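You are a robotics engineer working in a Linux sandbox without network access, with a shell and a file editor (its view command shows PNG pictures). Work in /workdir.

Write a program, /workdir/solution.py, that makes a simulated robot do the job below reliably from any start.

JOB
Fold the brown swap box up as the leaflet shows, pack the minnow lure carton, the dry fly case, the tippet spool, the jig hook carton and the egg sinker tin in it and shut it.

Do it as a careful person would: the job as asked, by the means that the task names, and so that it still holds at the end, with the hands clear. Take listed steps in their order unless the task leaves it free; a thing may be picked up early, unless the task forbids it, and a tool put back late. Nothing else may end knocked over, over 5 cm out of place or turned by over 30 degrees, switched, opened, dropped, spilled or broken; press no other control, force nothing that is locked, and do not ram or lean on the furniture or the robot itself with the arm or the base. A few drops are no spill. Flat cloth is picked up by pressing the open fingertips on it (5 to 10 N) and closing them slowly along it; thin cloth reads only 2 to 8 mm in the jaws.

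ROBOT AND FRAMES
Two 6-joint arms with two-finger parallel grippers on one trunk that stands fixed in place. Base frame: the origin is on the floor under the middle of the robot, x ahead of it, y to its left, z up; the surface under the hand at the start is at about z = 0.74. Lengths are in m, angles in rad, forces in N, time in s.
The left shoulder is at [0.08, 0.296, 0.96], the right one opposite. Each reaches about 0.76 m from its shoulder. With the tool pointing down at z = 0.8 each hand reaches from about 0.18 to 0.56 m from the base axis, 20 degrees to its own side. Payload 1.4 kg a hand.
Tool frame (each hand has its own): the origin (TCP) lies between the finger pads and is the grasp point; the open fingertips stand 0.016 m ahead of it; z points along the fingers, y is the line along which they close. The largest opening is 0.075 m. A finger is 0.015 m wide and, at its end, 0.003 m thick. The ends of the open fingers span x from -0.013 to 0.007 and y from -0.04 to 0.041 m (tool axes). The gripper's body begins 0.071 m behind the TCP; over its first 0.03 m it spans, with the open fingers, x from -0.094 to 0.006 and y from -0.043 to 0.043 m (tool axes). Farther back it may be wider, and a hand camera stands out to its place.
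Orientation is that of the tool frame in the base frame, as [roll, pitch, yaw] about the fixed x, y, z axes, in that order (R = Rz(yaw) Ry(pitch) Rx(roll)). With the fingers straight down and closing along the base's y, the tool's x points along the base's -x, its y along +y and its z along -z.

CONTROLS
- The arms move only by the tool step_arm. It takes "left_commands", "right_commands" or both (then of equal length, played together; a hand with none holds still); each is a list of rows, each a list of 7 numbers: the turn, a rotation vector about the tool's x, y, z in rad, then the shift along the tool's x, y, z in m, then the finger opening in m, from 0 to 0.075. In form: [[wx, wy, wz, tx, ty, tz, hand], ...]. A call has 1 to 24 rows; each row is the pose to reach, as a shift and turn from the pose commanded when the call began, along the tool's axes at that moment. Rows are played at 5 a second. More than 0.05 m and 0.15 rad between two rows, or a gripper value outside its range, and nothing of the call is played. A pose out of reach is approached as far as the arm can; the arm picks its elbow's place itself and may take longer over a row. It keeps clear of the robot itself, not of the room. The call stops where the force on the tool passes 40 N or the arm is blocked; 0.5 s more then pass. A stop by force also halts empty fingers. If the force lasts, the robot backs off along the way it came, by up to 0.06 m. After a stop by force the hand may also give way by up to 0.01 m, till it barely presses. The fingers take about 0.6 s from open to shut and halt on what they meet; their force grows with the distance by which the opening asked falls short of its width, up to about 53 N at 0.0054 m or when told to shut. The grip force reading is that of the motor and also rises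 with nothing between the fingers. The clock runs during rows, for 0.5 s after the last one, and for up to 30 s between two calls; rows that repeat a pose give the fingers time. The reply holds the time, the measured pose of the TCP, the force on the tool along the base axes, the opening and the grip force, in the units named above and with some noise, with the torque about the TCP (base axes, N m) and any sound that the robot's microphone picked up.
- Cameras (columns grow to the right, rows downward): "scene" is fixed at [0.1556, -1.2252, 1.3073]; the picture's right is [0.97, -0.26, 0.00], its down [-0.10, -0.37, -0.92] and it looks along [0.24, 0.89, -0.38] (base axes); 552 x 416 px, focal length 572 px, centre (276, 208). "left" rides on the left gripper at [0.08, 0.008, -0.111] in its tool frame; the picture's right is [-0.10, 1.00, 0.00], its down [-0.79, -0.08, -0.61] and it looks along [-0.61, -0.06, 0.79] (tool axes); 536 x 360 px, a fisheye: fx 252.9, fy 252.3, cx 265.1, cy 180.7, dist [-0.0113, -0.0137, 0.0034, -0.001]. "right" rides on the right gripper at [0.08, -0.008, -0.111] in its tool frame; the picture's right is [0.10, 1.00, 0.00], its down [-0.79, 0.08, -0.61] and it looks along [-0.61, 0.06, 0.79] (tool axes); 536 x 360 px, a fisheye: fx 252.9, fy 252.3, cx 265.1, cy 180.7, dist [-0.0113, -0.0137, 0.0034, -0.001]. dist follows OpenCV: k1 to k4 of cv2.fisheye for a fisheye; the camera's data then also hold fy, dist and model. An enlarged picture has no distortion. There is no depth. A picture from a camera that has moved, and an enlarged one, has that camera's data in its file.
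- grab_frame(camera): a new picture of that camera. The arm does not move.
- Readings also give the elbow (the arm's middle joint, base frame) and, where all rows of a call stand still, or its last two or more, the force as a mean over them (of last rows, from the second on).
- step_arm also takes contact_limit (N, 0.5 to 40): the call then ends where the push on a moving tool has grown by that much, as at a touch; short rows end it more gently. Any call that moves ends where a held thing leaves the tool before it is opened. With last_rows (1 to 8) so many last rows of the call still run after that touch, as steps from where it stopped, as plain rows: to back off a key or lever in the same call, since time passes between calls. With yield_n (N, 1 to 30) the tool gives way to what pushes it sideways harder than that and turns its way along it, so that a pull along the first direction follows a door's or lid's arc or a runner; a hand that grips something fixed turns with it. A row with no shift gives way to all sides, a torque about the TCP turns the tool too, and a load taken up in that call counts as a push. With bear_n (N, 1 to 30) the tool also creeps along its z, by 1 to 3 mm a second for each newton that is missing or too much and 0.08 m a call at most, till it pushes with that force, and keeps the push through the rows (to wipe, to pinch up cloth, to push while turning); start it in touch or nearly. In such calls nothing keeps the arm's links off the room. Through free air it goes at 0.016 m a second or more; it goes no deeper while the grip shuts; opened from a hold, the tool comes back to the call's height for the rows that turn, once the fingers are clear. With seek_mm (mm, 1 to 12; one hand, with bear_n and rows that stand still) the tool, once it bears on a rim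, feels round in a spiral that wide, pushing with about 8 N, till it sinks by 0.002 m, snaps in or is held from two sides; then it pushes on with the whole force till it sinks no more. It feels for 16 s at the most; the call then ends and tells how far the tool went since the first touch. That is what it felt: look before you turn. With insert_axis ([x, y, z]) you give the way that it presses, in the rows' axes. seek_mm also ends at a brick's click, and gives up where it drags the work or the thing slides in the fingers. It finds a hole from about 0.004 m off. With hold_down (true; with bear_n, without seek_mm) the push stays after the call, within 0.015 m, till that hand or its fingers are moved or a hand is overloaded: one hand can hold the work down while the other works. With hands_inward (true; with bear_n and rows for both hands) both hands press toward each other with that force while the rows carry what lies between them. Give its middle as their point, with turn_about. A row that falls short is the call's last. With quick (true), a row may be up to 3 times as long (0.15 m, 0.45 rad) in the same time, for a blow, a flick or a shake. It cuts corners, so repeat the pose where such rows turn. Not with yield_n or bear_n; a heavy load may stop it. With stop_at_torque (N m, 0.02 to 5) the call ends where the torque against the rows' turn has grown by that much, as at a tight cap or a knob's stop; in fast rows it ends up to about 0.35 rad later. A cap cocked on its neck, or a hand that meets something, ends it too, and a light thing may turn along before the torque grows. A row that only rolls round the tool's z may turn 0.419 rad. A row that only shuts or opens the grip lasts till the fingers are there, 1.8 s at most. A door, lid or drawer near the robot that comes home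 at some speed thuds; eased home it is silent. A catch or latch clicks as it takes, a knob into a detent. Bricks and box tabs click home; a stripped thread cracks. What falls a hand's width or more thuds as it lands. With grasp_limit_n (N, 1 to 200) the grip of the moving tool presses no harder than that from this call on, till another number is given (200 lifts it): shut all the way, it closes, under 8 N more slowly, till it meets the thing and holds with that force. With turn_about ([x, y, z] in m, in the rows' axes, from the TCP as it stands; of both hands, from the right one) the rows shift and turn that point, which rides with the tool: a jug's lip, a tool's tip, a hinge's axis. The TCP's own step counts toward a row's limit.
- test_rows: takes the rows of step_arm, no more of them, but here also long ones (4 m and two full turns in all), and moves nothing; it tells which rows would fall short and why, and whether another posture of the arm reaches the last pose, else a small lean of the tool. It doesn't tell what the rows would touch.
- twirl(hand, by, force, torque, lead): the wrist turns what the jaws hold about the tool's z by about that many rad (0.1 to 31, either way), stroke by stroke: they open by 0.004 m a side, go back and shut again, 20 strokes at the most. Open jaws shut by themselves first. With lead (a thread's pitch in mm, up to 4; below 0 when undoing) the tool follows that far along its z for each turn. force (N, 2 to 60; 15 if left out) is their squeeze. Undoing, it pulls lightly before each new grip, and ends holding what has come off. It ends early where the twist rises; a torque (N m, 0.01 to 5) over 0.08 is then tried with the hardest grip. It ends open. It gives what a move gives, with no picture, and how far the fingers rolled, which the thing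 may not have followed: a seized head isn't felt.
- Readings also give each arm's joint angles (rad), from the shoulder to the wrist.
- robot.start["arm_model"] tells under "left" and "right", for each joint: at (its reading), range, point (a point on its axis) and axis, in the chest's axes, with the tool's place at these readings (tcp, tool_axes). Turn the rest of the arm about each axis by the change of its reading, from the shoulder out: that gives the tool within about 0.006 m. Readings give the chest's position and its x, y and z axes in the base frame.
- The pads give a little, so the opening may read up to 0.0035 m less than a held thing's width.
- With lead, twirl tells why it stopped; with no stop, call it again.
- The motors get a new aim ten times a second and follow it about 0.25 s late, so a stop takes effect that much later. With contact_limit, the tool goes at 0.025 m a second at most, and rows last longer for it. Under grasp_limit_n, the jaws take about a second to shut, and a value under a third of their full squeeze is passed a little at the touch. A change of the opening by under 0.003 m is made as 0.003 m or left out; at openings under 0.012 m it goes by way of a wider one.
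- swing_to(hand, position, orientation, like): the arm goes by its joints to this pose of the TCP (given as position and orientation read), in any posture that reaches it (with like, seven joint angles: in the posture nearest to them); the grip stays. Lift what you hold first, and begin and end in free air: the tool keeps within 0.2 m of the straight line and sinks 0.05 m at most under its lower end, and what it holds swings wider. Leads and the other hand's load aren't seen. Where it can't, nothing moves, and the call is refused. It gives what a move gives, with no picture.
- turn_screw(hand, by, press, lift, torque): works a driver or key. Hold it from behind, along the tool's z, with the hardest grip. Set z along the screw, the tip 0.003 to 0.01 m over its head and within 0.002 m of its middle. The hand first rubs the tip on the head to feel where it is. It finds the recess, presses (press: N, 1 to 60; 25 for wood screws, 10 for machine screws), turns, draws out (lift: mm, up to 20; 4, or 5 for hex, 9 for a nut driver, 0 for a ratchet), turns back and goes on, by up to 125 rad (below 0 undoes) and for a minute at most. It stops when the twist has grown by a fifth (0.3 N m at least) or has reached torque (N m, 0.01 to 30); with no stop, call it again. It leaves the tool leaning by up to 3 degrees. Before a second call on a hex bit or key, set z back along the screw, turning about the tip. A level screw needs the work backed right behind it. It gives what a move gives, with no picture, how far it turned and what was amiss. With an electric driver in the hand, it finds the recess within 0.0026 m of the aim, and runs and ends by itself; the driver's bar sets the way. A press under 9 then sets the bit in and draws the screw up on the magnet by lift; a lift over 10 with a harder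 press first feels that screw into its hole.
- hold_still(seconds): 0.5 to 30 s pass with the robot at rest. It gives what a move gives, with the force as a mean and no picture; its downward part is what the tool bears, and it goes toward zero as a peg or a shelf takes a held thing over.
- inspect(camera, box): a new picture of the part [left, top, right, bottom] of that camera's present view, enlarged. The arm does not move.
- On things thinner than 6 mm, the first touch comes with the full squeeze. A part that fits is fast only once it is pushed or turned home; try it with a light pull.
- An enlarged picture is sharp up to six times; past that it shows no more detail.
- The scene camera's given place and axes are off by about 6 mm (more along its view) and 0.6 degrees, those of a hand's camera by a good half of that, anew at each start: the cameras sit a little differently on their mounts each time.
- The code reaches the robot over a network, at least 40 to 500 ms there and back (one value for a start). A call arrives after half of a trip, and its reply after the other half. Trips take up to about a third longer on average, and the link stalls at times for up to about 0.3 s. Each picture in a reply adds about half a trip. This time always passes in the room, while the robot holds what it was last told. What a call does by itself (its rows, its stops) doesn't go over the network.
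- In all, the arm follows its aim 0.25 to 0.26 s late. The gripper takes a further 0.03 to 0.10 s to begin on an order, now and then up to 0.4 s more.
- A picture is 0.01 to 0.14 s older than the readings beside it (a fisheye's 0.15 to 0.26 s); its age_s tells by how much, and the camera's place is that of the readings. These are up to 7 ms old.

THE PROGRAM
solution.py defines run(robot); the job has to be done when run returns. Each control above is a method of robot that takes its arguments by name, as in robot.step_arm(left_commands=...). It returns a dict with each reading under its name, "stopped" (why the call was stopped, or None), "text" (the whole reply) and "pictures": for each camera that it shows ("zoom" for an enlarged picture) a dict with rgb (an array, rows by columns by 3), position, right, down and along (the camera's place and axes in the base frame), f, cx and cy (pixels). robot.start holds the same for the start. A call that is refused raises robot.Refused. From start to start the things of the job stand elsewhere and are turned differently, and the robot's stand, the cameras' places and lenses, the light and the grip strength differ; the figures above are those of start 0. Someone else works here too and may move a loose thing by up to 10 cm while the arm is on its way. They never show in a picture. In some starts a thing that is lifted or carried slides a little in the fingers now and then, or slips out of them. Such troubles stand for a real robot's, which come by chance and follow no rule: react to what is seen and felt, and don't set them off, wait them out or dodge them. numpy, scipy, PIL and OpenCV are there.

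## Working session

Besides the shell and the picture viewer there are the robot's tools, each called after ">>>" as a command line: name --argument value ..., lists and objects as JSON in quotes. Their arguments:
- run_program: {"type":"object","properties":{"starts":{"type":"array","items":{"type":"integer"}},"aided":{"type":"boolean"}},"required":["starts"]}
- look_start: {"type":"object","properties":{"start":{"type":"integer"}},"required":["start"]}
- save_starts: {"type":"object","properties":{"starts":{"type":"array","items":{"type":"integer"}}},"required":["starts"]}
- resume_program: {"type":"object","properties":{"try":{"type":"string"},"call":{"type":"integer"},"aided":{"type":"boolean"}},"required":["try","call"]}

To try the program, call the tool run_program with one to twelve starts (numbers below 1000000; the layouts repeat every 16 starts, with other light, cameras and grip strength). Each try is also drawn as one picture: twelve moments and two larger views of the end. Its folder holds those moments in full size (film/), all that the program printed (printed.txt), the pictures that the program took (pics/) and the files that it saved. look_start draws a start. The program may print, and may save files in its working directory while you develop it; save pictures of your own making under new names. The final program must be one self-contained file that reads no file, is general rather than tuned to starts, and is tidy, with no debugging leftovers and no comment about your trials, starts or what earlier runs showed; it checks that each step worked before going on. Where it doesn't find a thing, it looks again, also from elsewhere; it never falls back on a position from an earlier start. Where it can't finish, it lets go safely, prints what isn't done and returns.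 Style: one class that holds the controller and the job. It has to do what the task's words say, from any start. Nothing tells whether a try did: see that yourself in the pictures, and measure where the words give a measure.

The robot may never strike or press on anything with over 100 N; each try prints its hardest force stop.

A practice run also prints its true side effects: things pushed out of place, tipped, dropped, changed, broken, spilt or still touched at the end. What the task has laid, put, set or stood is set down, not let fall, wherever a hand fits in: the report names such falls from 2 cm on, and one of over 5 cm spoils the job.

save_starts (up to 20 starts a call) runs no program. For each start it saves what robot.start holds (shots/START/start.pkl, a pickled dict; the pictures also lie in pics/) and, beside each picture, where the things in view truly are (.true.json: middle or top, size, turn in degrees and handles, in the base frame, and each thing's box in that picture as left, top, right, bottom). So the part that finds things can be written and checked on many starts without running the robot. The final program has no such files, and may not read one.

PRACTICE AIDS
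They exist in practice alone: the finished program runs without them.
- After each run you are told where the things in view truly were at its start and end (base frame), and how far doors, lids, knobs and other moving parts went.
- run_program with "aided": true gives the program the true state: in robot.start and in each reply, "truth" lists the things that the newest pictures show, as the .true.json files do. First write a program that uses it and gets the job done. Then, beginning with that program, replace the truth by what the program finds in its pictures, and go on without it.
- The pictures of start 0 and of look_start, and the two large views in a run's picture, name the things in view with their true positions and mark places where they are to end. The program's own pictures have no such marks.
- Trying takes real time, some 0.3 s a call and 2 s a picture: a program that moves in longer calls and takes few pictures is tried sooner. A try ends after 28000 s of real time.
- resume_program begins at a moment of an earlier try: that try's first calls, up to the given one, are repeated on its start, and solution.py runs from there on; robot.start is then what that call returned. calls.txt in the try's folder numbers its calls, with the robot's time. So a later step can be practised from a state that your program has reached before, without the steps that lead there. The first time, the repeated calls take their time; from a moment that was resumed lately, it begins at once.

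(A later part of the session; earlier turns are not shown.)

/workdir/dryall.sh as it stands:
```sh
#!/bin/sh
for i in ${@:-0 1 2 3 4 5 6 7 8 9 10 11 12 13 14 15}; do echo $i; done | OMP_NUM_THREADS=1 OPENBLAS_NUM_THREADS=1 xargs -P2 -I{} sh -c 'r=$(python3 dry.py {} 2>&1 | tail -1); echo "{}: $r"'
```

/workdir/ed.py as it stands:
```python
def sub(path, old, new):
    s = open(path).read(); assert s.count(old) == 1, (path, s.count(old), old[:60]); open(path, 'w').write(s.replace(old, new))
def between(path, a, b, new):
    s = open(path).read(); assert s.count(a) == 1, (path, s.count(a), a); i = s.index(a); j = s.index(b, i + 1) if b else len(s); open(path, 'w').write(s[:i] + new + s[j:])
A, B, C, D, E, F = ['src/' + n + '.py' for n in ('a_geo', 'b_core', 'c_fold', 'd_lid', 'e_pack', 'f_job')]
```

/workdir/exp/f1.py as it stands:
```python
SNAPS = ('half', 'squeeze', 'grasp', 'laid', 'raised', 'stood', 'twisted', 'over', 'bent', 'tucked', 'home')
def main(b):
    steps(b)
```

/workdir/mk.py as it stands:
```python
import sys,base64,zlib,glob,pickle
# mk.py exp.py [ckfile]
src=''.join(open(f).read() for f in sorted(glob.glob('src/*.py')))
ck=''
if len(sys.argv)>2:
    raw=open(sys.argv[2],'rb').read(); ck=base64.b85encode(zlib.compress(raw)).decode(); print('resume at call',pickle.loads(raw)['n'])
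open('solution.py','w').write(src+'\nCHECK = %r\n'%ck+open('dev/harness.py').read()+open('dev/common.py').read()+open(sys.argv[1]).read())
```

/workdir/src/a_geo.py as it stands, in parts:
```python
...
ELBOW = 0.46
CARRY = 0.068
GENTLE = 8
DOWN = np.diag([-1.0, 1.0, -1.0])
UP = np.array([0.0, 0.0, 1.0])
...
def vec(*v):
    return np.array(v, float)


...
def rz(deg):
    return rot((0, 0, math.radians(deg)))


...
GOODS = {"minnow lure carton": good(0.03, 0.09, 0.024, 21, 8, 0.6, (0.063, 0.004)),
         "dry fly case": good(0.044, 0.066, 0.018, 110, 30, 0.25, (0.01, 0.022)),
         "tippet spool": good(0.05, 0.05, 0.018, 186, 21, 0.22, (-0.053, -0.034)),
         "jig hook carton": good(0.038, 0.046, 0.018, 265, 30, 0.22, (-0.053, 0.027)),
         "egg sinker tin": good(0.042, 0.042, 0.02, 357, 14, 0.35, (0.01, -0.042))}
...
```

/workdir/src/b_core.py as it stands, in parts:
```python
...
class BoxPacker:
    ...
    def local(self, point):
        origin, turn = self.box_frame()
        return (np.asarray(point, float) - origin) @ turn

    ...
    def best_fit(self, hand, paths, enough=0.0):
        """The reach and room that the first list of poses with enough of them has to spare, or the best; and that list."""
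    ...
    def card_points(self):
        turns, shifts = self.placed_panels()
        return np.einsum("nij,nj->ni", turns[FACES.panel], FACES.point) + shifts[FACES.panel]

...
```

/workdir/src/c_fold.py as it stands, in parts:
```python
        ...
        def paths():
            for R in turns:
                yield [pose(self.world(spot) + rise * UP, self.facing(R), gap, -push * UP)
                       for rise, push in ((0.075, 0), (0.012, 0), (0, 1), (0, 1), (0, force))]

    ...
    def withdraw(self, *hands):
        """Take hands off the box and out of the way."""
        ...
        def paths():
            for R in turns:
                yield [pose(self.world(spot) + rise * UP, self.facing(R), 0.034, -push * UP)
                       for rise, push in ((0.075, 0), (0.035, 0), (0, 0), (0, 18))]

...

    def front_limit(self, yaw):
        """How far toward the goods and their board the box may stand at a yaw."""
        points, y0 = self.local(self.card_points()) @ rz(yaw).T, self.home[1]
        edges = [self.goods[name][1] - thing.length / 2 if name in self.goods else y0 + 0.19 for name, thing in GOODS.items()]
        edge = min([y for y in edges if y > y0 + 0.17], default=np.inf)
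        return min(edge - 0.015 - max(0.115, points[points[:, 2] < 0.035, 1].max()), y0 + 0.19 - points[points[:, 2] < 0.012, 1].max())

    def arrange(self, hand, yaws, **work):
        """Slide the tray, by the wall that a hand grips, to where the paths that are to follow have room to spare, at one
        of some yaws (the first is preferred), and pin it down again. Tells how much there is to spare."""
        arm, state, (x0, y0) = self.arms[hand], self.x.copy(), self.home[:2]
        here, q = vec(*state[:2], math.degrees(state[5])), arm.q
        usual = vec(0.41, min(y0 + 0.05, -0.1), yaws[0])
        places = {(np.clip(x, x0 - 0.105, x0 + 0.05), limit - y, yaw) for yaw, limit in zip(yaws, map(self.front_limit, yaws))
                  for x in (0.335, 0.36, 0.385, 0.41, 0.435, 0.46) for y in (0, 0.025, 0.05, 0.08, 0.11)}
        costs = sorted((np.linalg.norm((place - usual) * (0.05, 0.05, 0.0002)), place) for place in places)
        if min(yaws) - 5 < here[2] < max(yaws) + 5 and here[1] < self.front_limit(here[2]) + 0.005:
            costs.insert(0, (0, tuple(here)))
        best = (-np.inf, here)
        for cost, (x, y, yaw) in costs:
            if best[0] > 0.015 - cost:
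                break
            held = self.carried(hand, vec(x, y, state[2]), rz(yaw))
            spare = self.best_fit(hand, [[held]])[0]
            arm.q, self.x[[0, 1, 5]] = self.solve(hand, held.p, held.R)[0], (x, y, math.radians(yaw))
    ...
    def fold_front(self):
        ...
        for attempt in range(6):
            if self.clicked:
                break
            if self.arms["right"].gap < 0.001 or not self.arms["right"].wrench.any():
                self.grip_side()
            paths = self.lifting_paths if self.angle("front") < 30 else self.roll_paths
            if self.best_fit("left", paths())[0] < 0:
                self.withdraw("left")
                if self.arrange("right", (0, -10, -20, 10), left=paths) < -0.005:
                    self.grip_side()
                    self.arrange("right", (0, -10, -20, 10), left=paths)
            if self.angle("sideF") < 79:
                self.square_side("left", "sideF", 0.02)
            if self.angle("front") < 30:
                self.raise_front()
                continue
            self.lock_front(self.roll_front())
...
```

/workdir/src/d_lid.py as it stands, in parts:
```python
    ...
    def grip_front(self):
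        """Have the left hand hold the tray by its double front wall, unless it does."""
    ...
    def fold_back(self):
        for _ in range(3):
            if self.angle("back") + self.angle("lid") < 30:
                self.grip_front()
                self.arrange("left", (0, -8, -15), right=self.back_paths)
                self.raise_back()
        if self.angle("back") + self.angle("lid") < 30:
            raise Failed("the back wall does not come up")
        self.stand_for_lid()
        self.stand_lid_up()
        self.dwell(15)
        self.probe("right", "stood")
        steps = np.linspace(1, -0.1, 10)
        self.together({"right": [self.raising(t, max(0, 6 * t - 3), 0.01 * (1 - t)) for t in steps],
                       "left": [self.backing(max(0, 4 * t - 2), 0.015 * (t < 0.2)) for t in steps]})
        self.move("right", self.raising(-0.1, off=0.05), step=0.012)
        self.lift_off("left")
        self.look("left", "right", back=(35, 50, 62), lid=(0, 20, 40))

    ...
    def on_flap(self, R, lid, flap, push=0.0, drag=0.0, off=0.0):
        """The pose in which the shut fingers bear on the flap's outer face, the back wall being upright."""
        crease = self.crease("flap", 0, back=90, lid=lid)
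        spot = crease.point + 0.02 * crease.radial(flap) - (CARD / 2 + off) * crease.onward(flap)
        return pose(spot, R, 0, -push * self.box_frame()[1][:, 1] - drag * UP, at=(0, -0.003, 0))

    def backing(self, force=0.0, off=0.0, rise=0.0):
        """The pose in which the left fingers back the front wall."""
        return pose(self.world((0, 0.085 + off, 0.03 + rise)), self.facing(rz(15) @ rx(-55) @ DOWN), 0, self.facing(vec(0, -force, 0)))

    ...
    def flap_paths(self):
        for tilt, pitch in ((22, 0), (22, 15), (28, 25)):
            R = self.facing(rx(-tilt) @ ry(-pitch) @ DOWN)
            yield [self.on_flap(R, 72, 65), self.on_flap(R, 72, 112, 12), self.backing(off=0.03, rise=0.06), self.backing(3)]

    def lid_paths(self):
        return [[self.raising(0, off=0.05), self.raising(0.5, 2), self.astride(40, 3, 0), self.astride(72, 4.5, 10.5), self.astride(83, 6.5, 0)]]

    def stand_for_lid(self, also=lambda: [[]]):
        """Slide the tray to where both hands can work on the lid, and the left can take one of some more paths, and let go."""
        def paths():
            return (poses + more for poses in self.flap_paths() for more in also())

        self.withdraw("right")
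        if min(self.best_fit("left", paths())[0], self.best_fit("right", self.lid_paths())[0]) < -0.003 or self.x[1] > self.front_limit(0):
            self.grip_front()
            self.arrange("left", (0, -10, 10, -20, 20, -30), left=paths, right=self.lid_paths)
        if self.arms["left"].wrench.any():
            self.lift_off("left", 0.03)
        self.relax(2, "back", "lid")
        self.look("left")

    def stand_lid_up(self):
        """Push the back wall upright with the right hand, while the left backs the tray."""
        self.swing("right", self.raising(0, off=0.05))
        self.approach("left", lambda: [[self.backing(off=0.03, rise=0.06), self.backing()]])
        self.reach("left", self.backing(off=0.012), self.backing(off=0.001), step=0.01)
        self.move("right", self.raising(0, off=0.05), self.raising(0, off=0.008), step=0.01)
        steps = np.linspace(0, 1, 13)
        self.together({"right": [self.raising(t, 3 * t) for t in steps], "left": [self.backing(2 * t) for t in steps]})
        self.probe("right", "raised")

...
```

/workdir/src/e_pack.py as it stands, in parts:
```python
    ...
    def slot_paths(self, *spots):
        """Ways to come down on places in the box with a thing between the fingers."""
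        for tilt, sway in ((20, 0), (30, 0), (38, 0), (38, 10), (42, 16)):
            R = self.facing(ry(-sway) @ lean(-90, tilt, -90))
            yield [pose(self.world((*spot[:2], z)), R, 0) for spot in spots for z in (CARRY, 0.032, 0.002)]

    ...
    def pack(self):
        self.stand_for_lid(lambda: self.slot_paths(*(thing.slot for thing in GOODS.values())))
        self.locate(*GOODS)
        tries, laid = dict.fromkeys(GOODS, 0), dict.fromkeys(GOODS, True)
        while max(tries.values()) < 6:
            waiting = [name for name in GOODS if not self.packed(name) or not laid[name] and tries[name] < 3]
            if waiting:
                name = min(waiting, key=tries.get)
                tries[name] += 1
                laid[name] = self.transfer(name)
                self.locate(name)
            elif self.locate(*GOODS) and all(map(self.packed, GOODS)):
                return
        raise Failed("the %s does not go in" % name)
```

```bash
cd /workdir && sh dryall.sh | tr '\n' ';'; echo; grep -c '!!' /tmp/dry*/log.txt | grep -v ":0"; grep -v "^  fit" /tmp/dry14/log.txt | cut -c1-150
```

```text
0: dry ok 377 calls 775 s;1: dry ok 394 calls 822 s;2: dry ok 424 calls 876 s;3: dry ok 383 calls 802 s;4: dry ok 380 calls 800 s;5: dry ok 378 calls 777 s;6: dry ok 378 calls 780 s;7: dry ok 439 calls 922 s;8: dry ok 396 calls 827 s;10: dry ok 428 calls 903 s;9: dry ok 430 calls 905 s;12: dry ok 386 calls 808 s;11: dry ok 383 calls 812 s;13: dry ok 378 calls 780 s;15: dry ok 379 calls 786 s;14: dry ok 457 calls 945 s;
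/tmp/dry14/log.txt:2
===== find
home [ 0.46  -0.298  0.741]
===== fold_sides
===== fold_ears
===== fold_front
  remark arrange -0.009 [  0.36   -0.213 -10.   ]
  remark arrange -0.055 [  0.36   -0.213 -10.   ]
!! left roll_front [ 0.36 -0.21] -> (-1, -1) X | X | r0.16(jL@22) -46(arm25@22) | r0.58(j2@22) -64(arm36@22) | r0.73(j2@0) -78(arm38@21)
===== fold_back
!! left grip [ 0.36 -0.21] -> (-1, -1) r0.66(j3@0) -30(tab@3) | r0.82(j3@0) -30(tab@3) | r0.93(j4@0) -28(plat28@2) | r0.42(j3@0) -8(tab@3)
  remark arrange -0.001 [  0.41   -0.245 -20.   ]
===== fold_wings
  remark arrange 0.013 [  0.385  -0.238 -60.   ]
  remark arrange 0.015 [  0.41   -0.239 -50.   ]
  remark arrange 0.013 [  0.435  -0.231 -10.   ]
===== pack
  remark arrange -0.023 [  0.36   -0.206 -10.   ]
   left ff2 [ 0.36 -0.21] -> (3, np.float64(-0.011)) X | X | X | r0.26(jL@0) -2(tab@2) | r0.62(j2@0) -14(tab@2)
   pick [0.57 0.01 0.82] 20 [ 0.16 -0.49 -0.85] sway 16 0.057999999999999996
   left approach [ 0.36 -0.21] -> (3, np.float64(-0.011)) X | X | X | r0.26(jL@0) -2(tab@2) | r0.62(j2@0) -14(tab@2)
   pick [0.57 0.01 0.82] 20 [ 0.16 -0.49 -0.85] sway 16 0.057999999999999996
   left pack [ 0.36 -0.21] -> (3, np.float64(-0.011)) X | X | X | r0.26(jL@0) -2(tab@2) | r0.62(j2@0) -14(tab@2)
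   pick [0.31 0.05 0.82] 28 [-0.08 -0.45 -0.89] sway 0 0.07
   pick [0.31 0.05 0.82] 28 [-0.08 -0.45 -0.89] sway 0 0.07
===== shut
```

```bash
cd /workdir && cat > /tmp/e.py <<'EOF'
from ed import *
between(C, "    def front_limit(self", "    def arrange(self", '''    def limits(self, yaw):
        """How far toward the leaflet (x) and toward the goods and their board (y) the box may stand at a yaw."""
        (x, y, z), (x0, y0, _) = (self.local(self.card_points()) @ rz(yaw).T).T, self.home
        edges = [self.goods[name][1] - thing.length / 2 if name in self.goods else y0 + 0.19 for name, thing in GOODS.items()]
        edge = min([edge for edge in edges if edge > y0 + 0.17], default=np.inf)
        return vec(x0 + 0.175 - (x - 0.6 * z).max(), min(edge - 0.015 - max(0.115, y[z < 0.035].max()), y0 + 0.19 - y[z < 0.012].max()))

''')
between(C, "        places = {(np.clip", "        costs = sorted", '''        places = {(min(max(x, x0 - 0.115), far), front - y, yaw) for yaw, (far, front) in zip(yaws, map(self.limits, yaws))
                  for x in (0.335, 0.36, 0.385, 0.41, 0.435, 0.46) for y in (0, 0.025, 0.05, 0.08, 0.11) if far > x0 - 0.115}
''')
sub(C, "here[1] < self.front_limit(here[2]) + 0.005", "here[1] < self.limits(here[2])[1] + 0.005")
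sub(C, """self.arrange("right", (0, -10, -20, 10), left=paths) <""", """self.arrange("right", YAWS, left=paths) <""")
sub(C, """self.arrange("right", (0, -10, -20, 10), left=paths)""", """self.arrange("right", YAWS, left=paths)""")
sub(A, "CARRY = 0.068\n", "CARRY = 0.068\nYAWS = (0, -10, 10, -20, 20, -30, 30)\n")
between(D, "    def stand_for_lid(self", "        if self.arms[\"left\"].wrench.any():", '''    def stand_tray(self, *needs):
        """Slide the tray, unless it stands so, to where the hands can take the paths of the first of some needs
        that can be met, and let go of it."""
        self.withdraw("right")
        for work in needs:
            if min(self.best_fit(hand, paths())[0] for hand, paths in work.items()) > -0.003 and abs(self.x[5]) < 0.6:
                break
            self.grip_front()
            if self.arrange("left", YAWS, **work) > -0.003:
                break
''')
sub(D, """        self.stand_for_lid()
        self.stand_lid_up()
        self.dwell""", """        self.stand_tray(dict(left=self.backing_paths, right=self.lid_paths))
        self.stand_lid_up()
        self.dwell""")
sub(D, "            self.stand_for_lid()\n", "            self.stand_tray(dict(left=self.flap_paths, right=self.lid_paths))\n")
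sub(D, "lambda: [[self.backing(off=0.03, rise=0.06), self.backing()]])", "self.backing_paths)")
sub(D, "    def lid_paths(self):", "    def backing_paths(self):\n        return [[self.backing(off=0.03, rise=0.06), self.backing(3)]]\n\n    def lid_paths(self):")
sub(D, "self.on_flap(R, 72, 112, 12), self.backing(off=0.03, rise=0.06), self.backing(3)]", "self.on_flap(R, 72, 112, 12), *self.backing_paths()[0]]")
sub(E, "        self.stand_for_lid(lambda: self.slot_paths(*(thing.slot for thing in GOODS.values())))\n", '''        def slots():
            return self.slot_paths(*(thing.slot for thing in GOODS.values()))

        self.stand_tray(dict(left=lambda: (a + b for a in slots() for b in self.flap_paths()), right=self.lid_paths), dict(left=slots))
''')
sub(E, "((20, 0), (30, 0), (38, 0), (38, 10), (42, 16))", "((20, 0), (28, 0), (34, 0), (34, 10), (34, 18))")
EOF
PYTHONPATH=. python3 /tmp/e.py && python3 mk.py exp/f1.py && sh dryall.sh 14 7 8 1; for i in 14 7 8; do grep -v "^  fit" /tmp/dry$i/log.txt | cut -c1-150 | sed -n '/fold_front/,$p' | uniq | tr '\n' ' ' | sed 's/=====/\n/g; s/  */ /g; s/remark arrange//g'; done
```

```text
7: dry ok 430 calls 905 s
14: dry ok 457 calls 944 s
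8: dry ok 388 calls 811 s
1: dry ok 388 calls 815 s

 fold_front  -0.008 [ 0.345 -0.199 0. ] right grip [ 0.35 -0.2 ] -> (3, np.float64(-0.004)) r0.26(j2@3) 3(tab@3) | r0.26(j2@3) 0(tab@3) | r0.28(j2@3) 0(tab@3) | r0.34(j2@3) 5(tab@3)  -0.028 [ 0.345 -0.199 0. ] !! left roll_front [ 0.35 -0.2 ] -> (-1, -1) X | r0.03(j2@22) -19(arm25@22) | r0.43(j2@22) -45(arm36@22) | r0.57(j2@0) -66(arm38@21) | r0.49(j2@0) -70 
 fold_back !! left grip [ 0.35 -0.2 ] -> (-1, -1) r0.60(j3@0) -30(plat28@2) | r0.70(j3@0) -30(plat28@2) | r0.81(j3@0) -30(plat28@1) | r0.44(j3@0) -30(tab@3)  -0.001 [ 0.41 -0.245 -20. ] 
 fold_wings  0.013 [ 0.385 -0.238 -60. ]  0.015 [ 0.41 -0.239 -50. ]  0.013 [ 0.435 -0.231 -10. ] 
 pack  -0.006 [ 0.385 -0.206 -10. ] left ff2 [ 0.38 -0.21] -> (4, np.float64(-0.003)) X | X | X | X | r0.23(jL@0) 6(tab@2) pick [0.57 0.01 0.82] 6 [ 0.14 -0.56 -0.81] sway 16 0.057999999999999996 left approach [ 0.38 -0.21] -> (4, np.float64(-0.003)) X | X | X | X | r0.23(jL@0) 6(tab@2) pick [0.57 0.01 0.82] 6 [ 0.14 -0.56 -0.81] sway 16 0.057999999999999996 left pack [ 0.38 -0.21] -> (4, np.float64(-0.003)) X | X | X | X | r0.23(jL@0) 6(tab@2) 
 shut 
 fold_front  0.013 [ 0.393 -0.161 0. ] 
 fold_back left grip [ 0.39 -0.16] -> (3, np.float64(-0.002)) r0.70(j3@0) -20(tab@3) | r0.82(j3@0) -30(tab@3) | r0.89(j4@0) -15(plat28@3) | r0.51(j3@0) 7(tab@  0.009 [ 0.393 -0.161 0. ]  0.01 [ 0.403 -0.218 -20. ] 
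 fold_wings  0.014 [ 0.398 -0.188 -50. ]  0.015 [ 0.398 -0.188 -50. ]  0.011 [ 0.423 -0.211 0. ] 
 pack  -0.004 [ 0.385 -0.161 -10. ] left ff2 [ 0.38 -0.16] -> (3, np.float64(-0.001)) X | X | X | r0.34(jL@0) 8(tab@2) | r0.65(j2@0) 6(tab@2) left approach [ 0.38 -0.16] -> (3, np.float64(-0.001)) X | X | X | r0.34(jL@0) 8(tab@2) | r0.65(j2@0) 6(tab@2) left pack [ 0.38 -0.16] -> (3, np.float64(-0.001)) X | X | X | r0.34(jL@0) 8(tab@2) | r0.65(j2@0) 6(tab@2) pick [0.21 0.15 0.82] 535 [-0.39 0.2 -0.9 ] sway 23 0.075 
 shut 
 fold_front  0.013 [ 0.385 -0.162 0. ] 
 fold_back left grip [ 0.38 -0.16] -> (3, np.float64(-0.01)) r0.70(j3@0) -27(tab@3) | r0.82(j3@0) -30(tab@3) | r0.88(j4@0) -20(plat28@2) | r0.52(j3@0) -1(tab@  0.008 [ 0.41 -0.187 0. ]  0.011 [ 0.41 -0.212 -20. ] 
 fold_wings  0.015 [ 0.41 -0.178 -50. ]  0.013 [ 0.46 -0.187 0. ] 
 pack  -0.003 [ 0.385 -0.212 -10. ] 
 shut 
```

```bash
cd /workdir && wc -l src/*.py dev/*.py exp/f1.py && cat exp/f1.py && cat src/f_job.py
```

```text
   372 src/a_geo.py
   776 src/b_core.py
   451 src/c_fold.py
   235 src/d_lid.py
   164 src/e_pack.py
    41 src/f_job.py
    28 dev/common.py
    95 dev/harness.py
     3 exp/f1.py
  2165 total
SNAPS = ('half', 'squeeze', 'grasp', 'laid', 'raised', 'stood', 'twisted', 'over', 'bent', 'tucked', 'home')
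def main(b):
    steps(b)

    # ------------------------------------------------------------------ the job

    def let_go(self):
        """Take both hands off the work and out of the way, as far as that can be done."""
        for action in (self.set_down if self.arms["left"].grip == 0 and self.arms["left"].gap > 0.02 else tuple,
                       lambda: self.withdraw(*HANDS), lambda: self.withdraw("right"), lambda: self.withdraw("left")):
            try:
                action()
            except (Failed, self.robot.Refused):
                continue

    def persist(self, step):
        """Do a step; after a failure, let go, look at the box and go on with what is left of it. Gives the last trouble."""
        for attempt in range(3):
            try:
                if attempt and self.calibrated:
                    self.relax(3, *(name for name in NAMES[1:] if self.angle(name) > 3))
                    self.look()
                return step()
            except (Failed, self.robot.Refused) as error:
                trouble = error
                self.remark("TROUBLE", error)
                self.let_go()
        return trouble

    def work(self):
        steps = [(self.find, "find the blank"), (self.fold_sides, "fold up the sides"), (self.fold_ears, "fold in the ears"),
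                 (self.fold_front, "fold and lock the front wall"), (self.fold_back, "raise the back wall and the lid"),
                 (self.fold_wings, "fold the lid's wings and flap"), (self.pack, "pack the goods"), (self.shut, "shut the box")]
        for i, (step, _) in enumerate(steps):
            trouble = self.persist(step)
            if trouble:
                print("Stopped because %s. Not done: %s." % (trouble, "; ".join(words for _, words in steps[i:])))
                return
        self.let_go()
        print("The box is folded, packed and shut.")


def run(robot):
    BoxPacker(robot).work()
```

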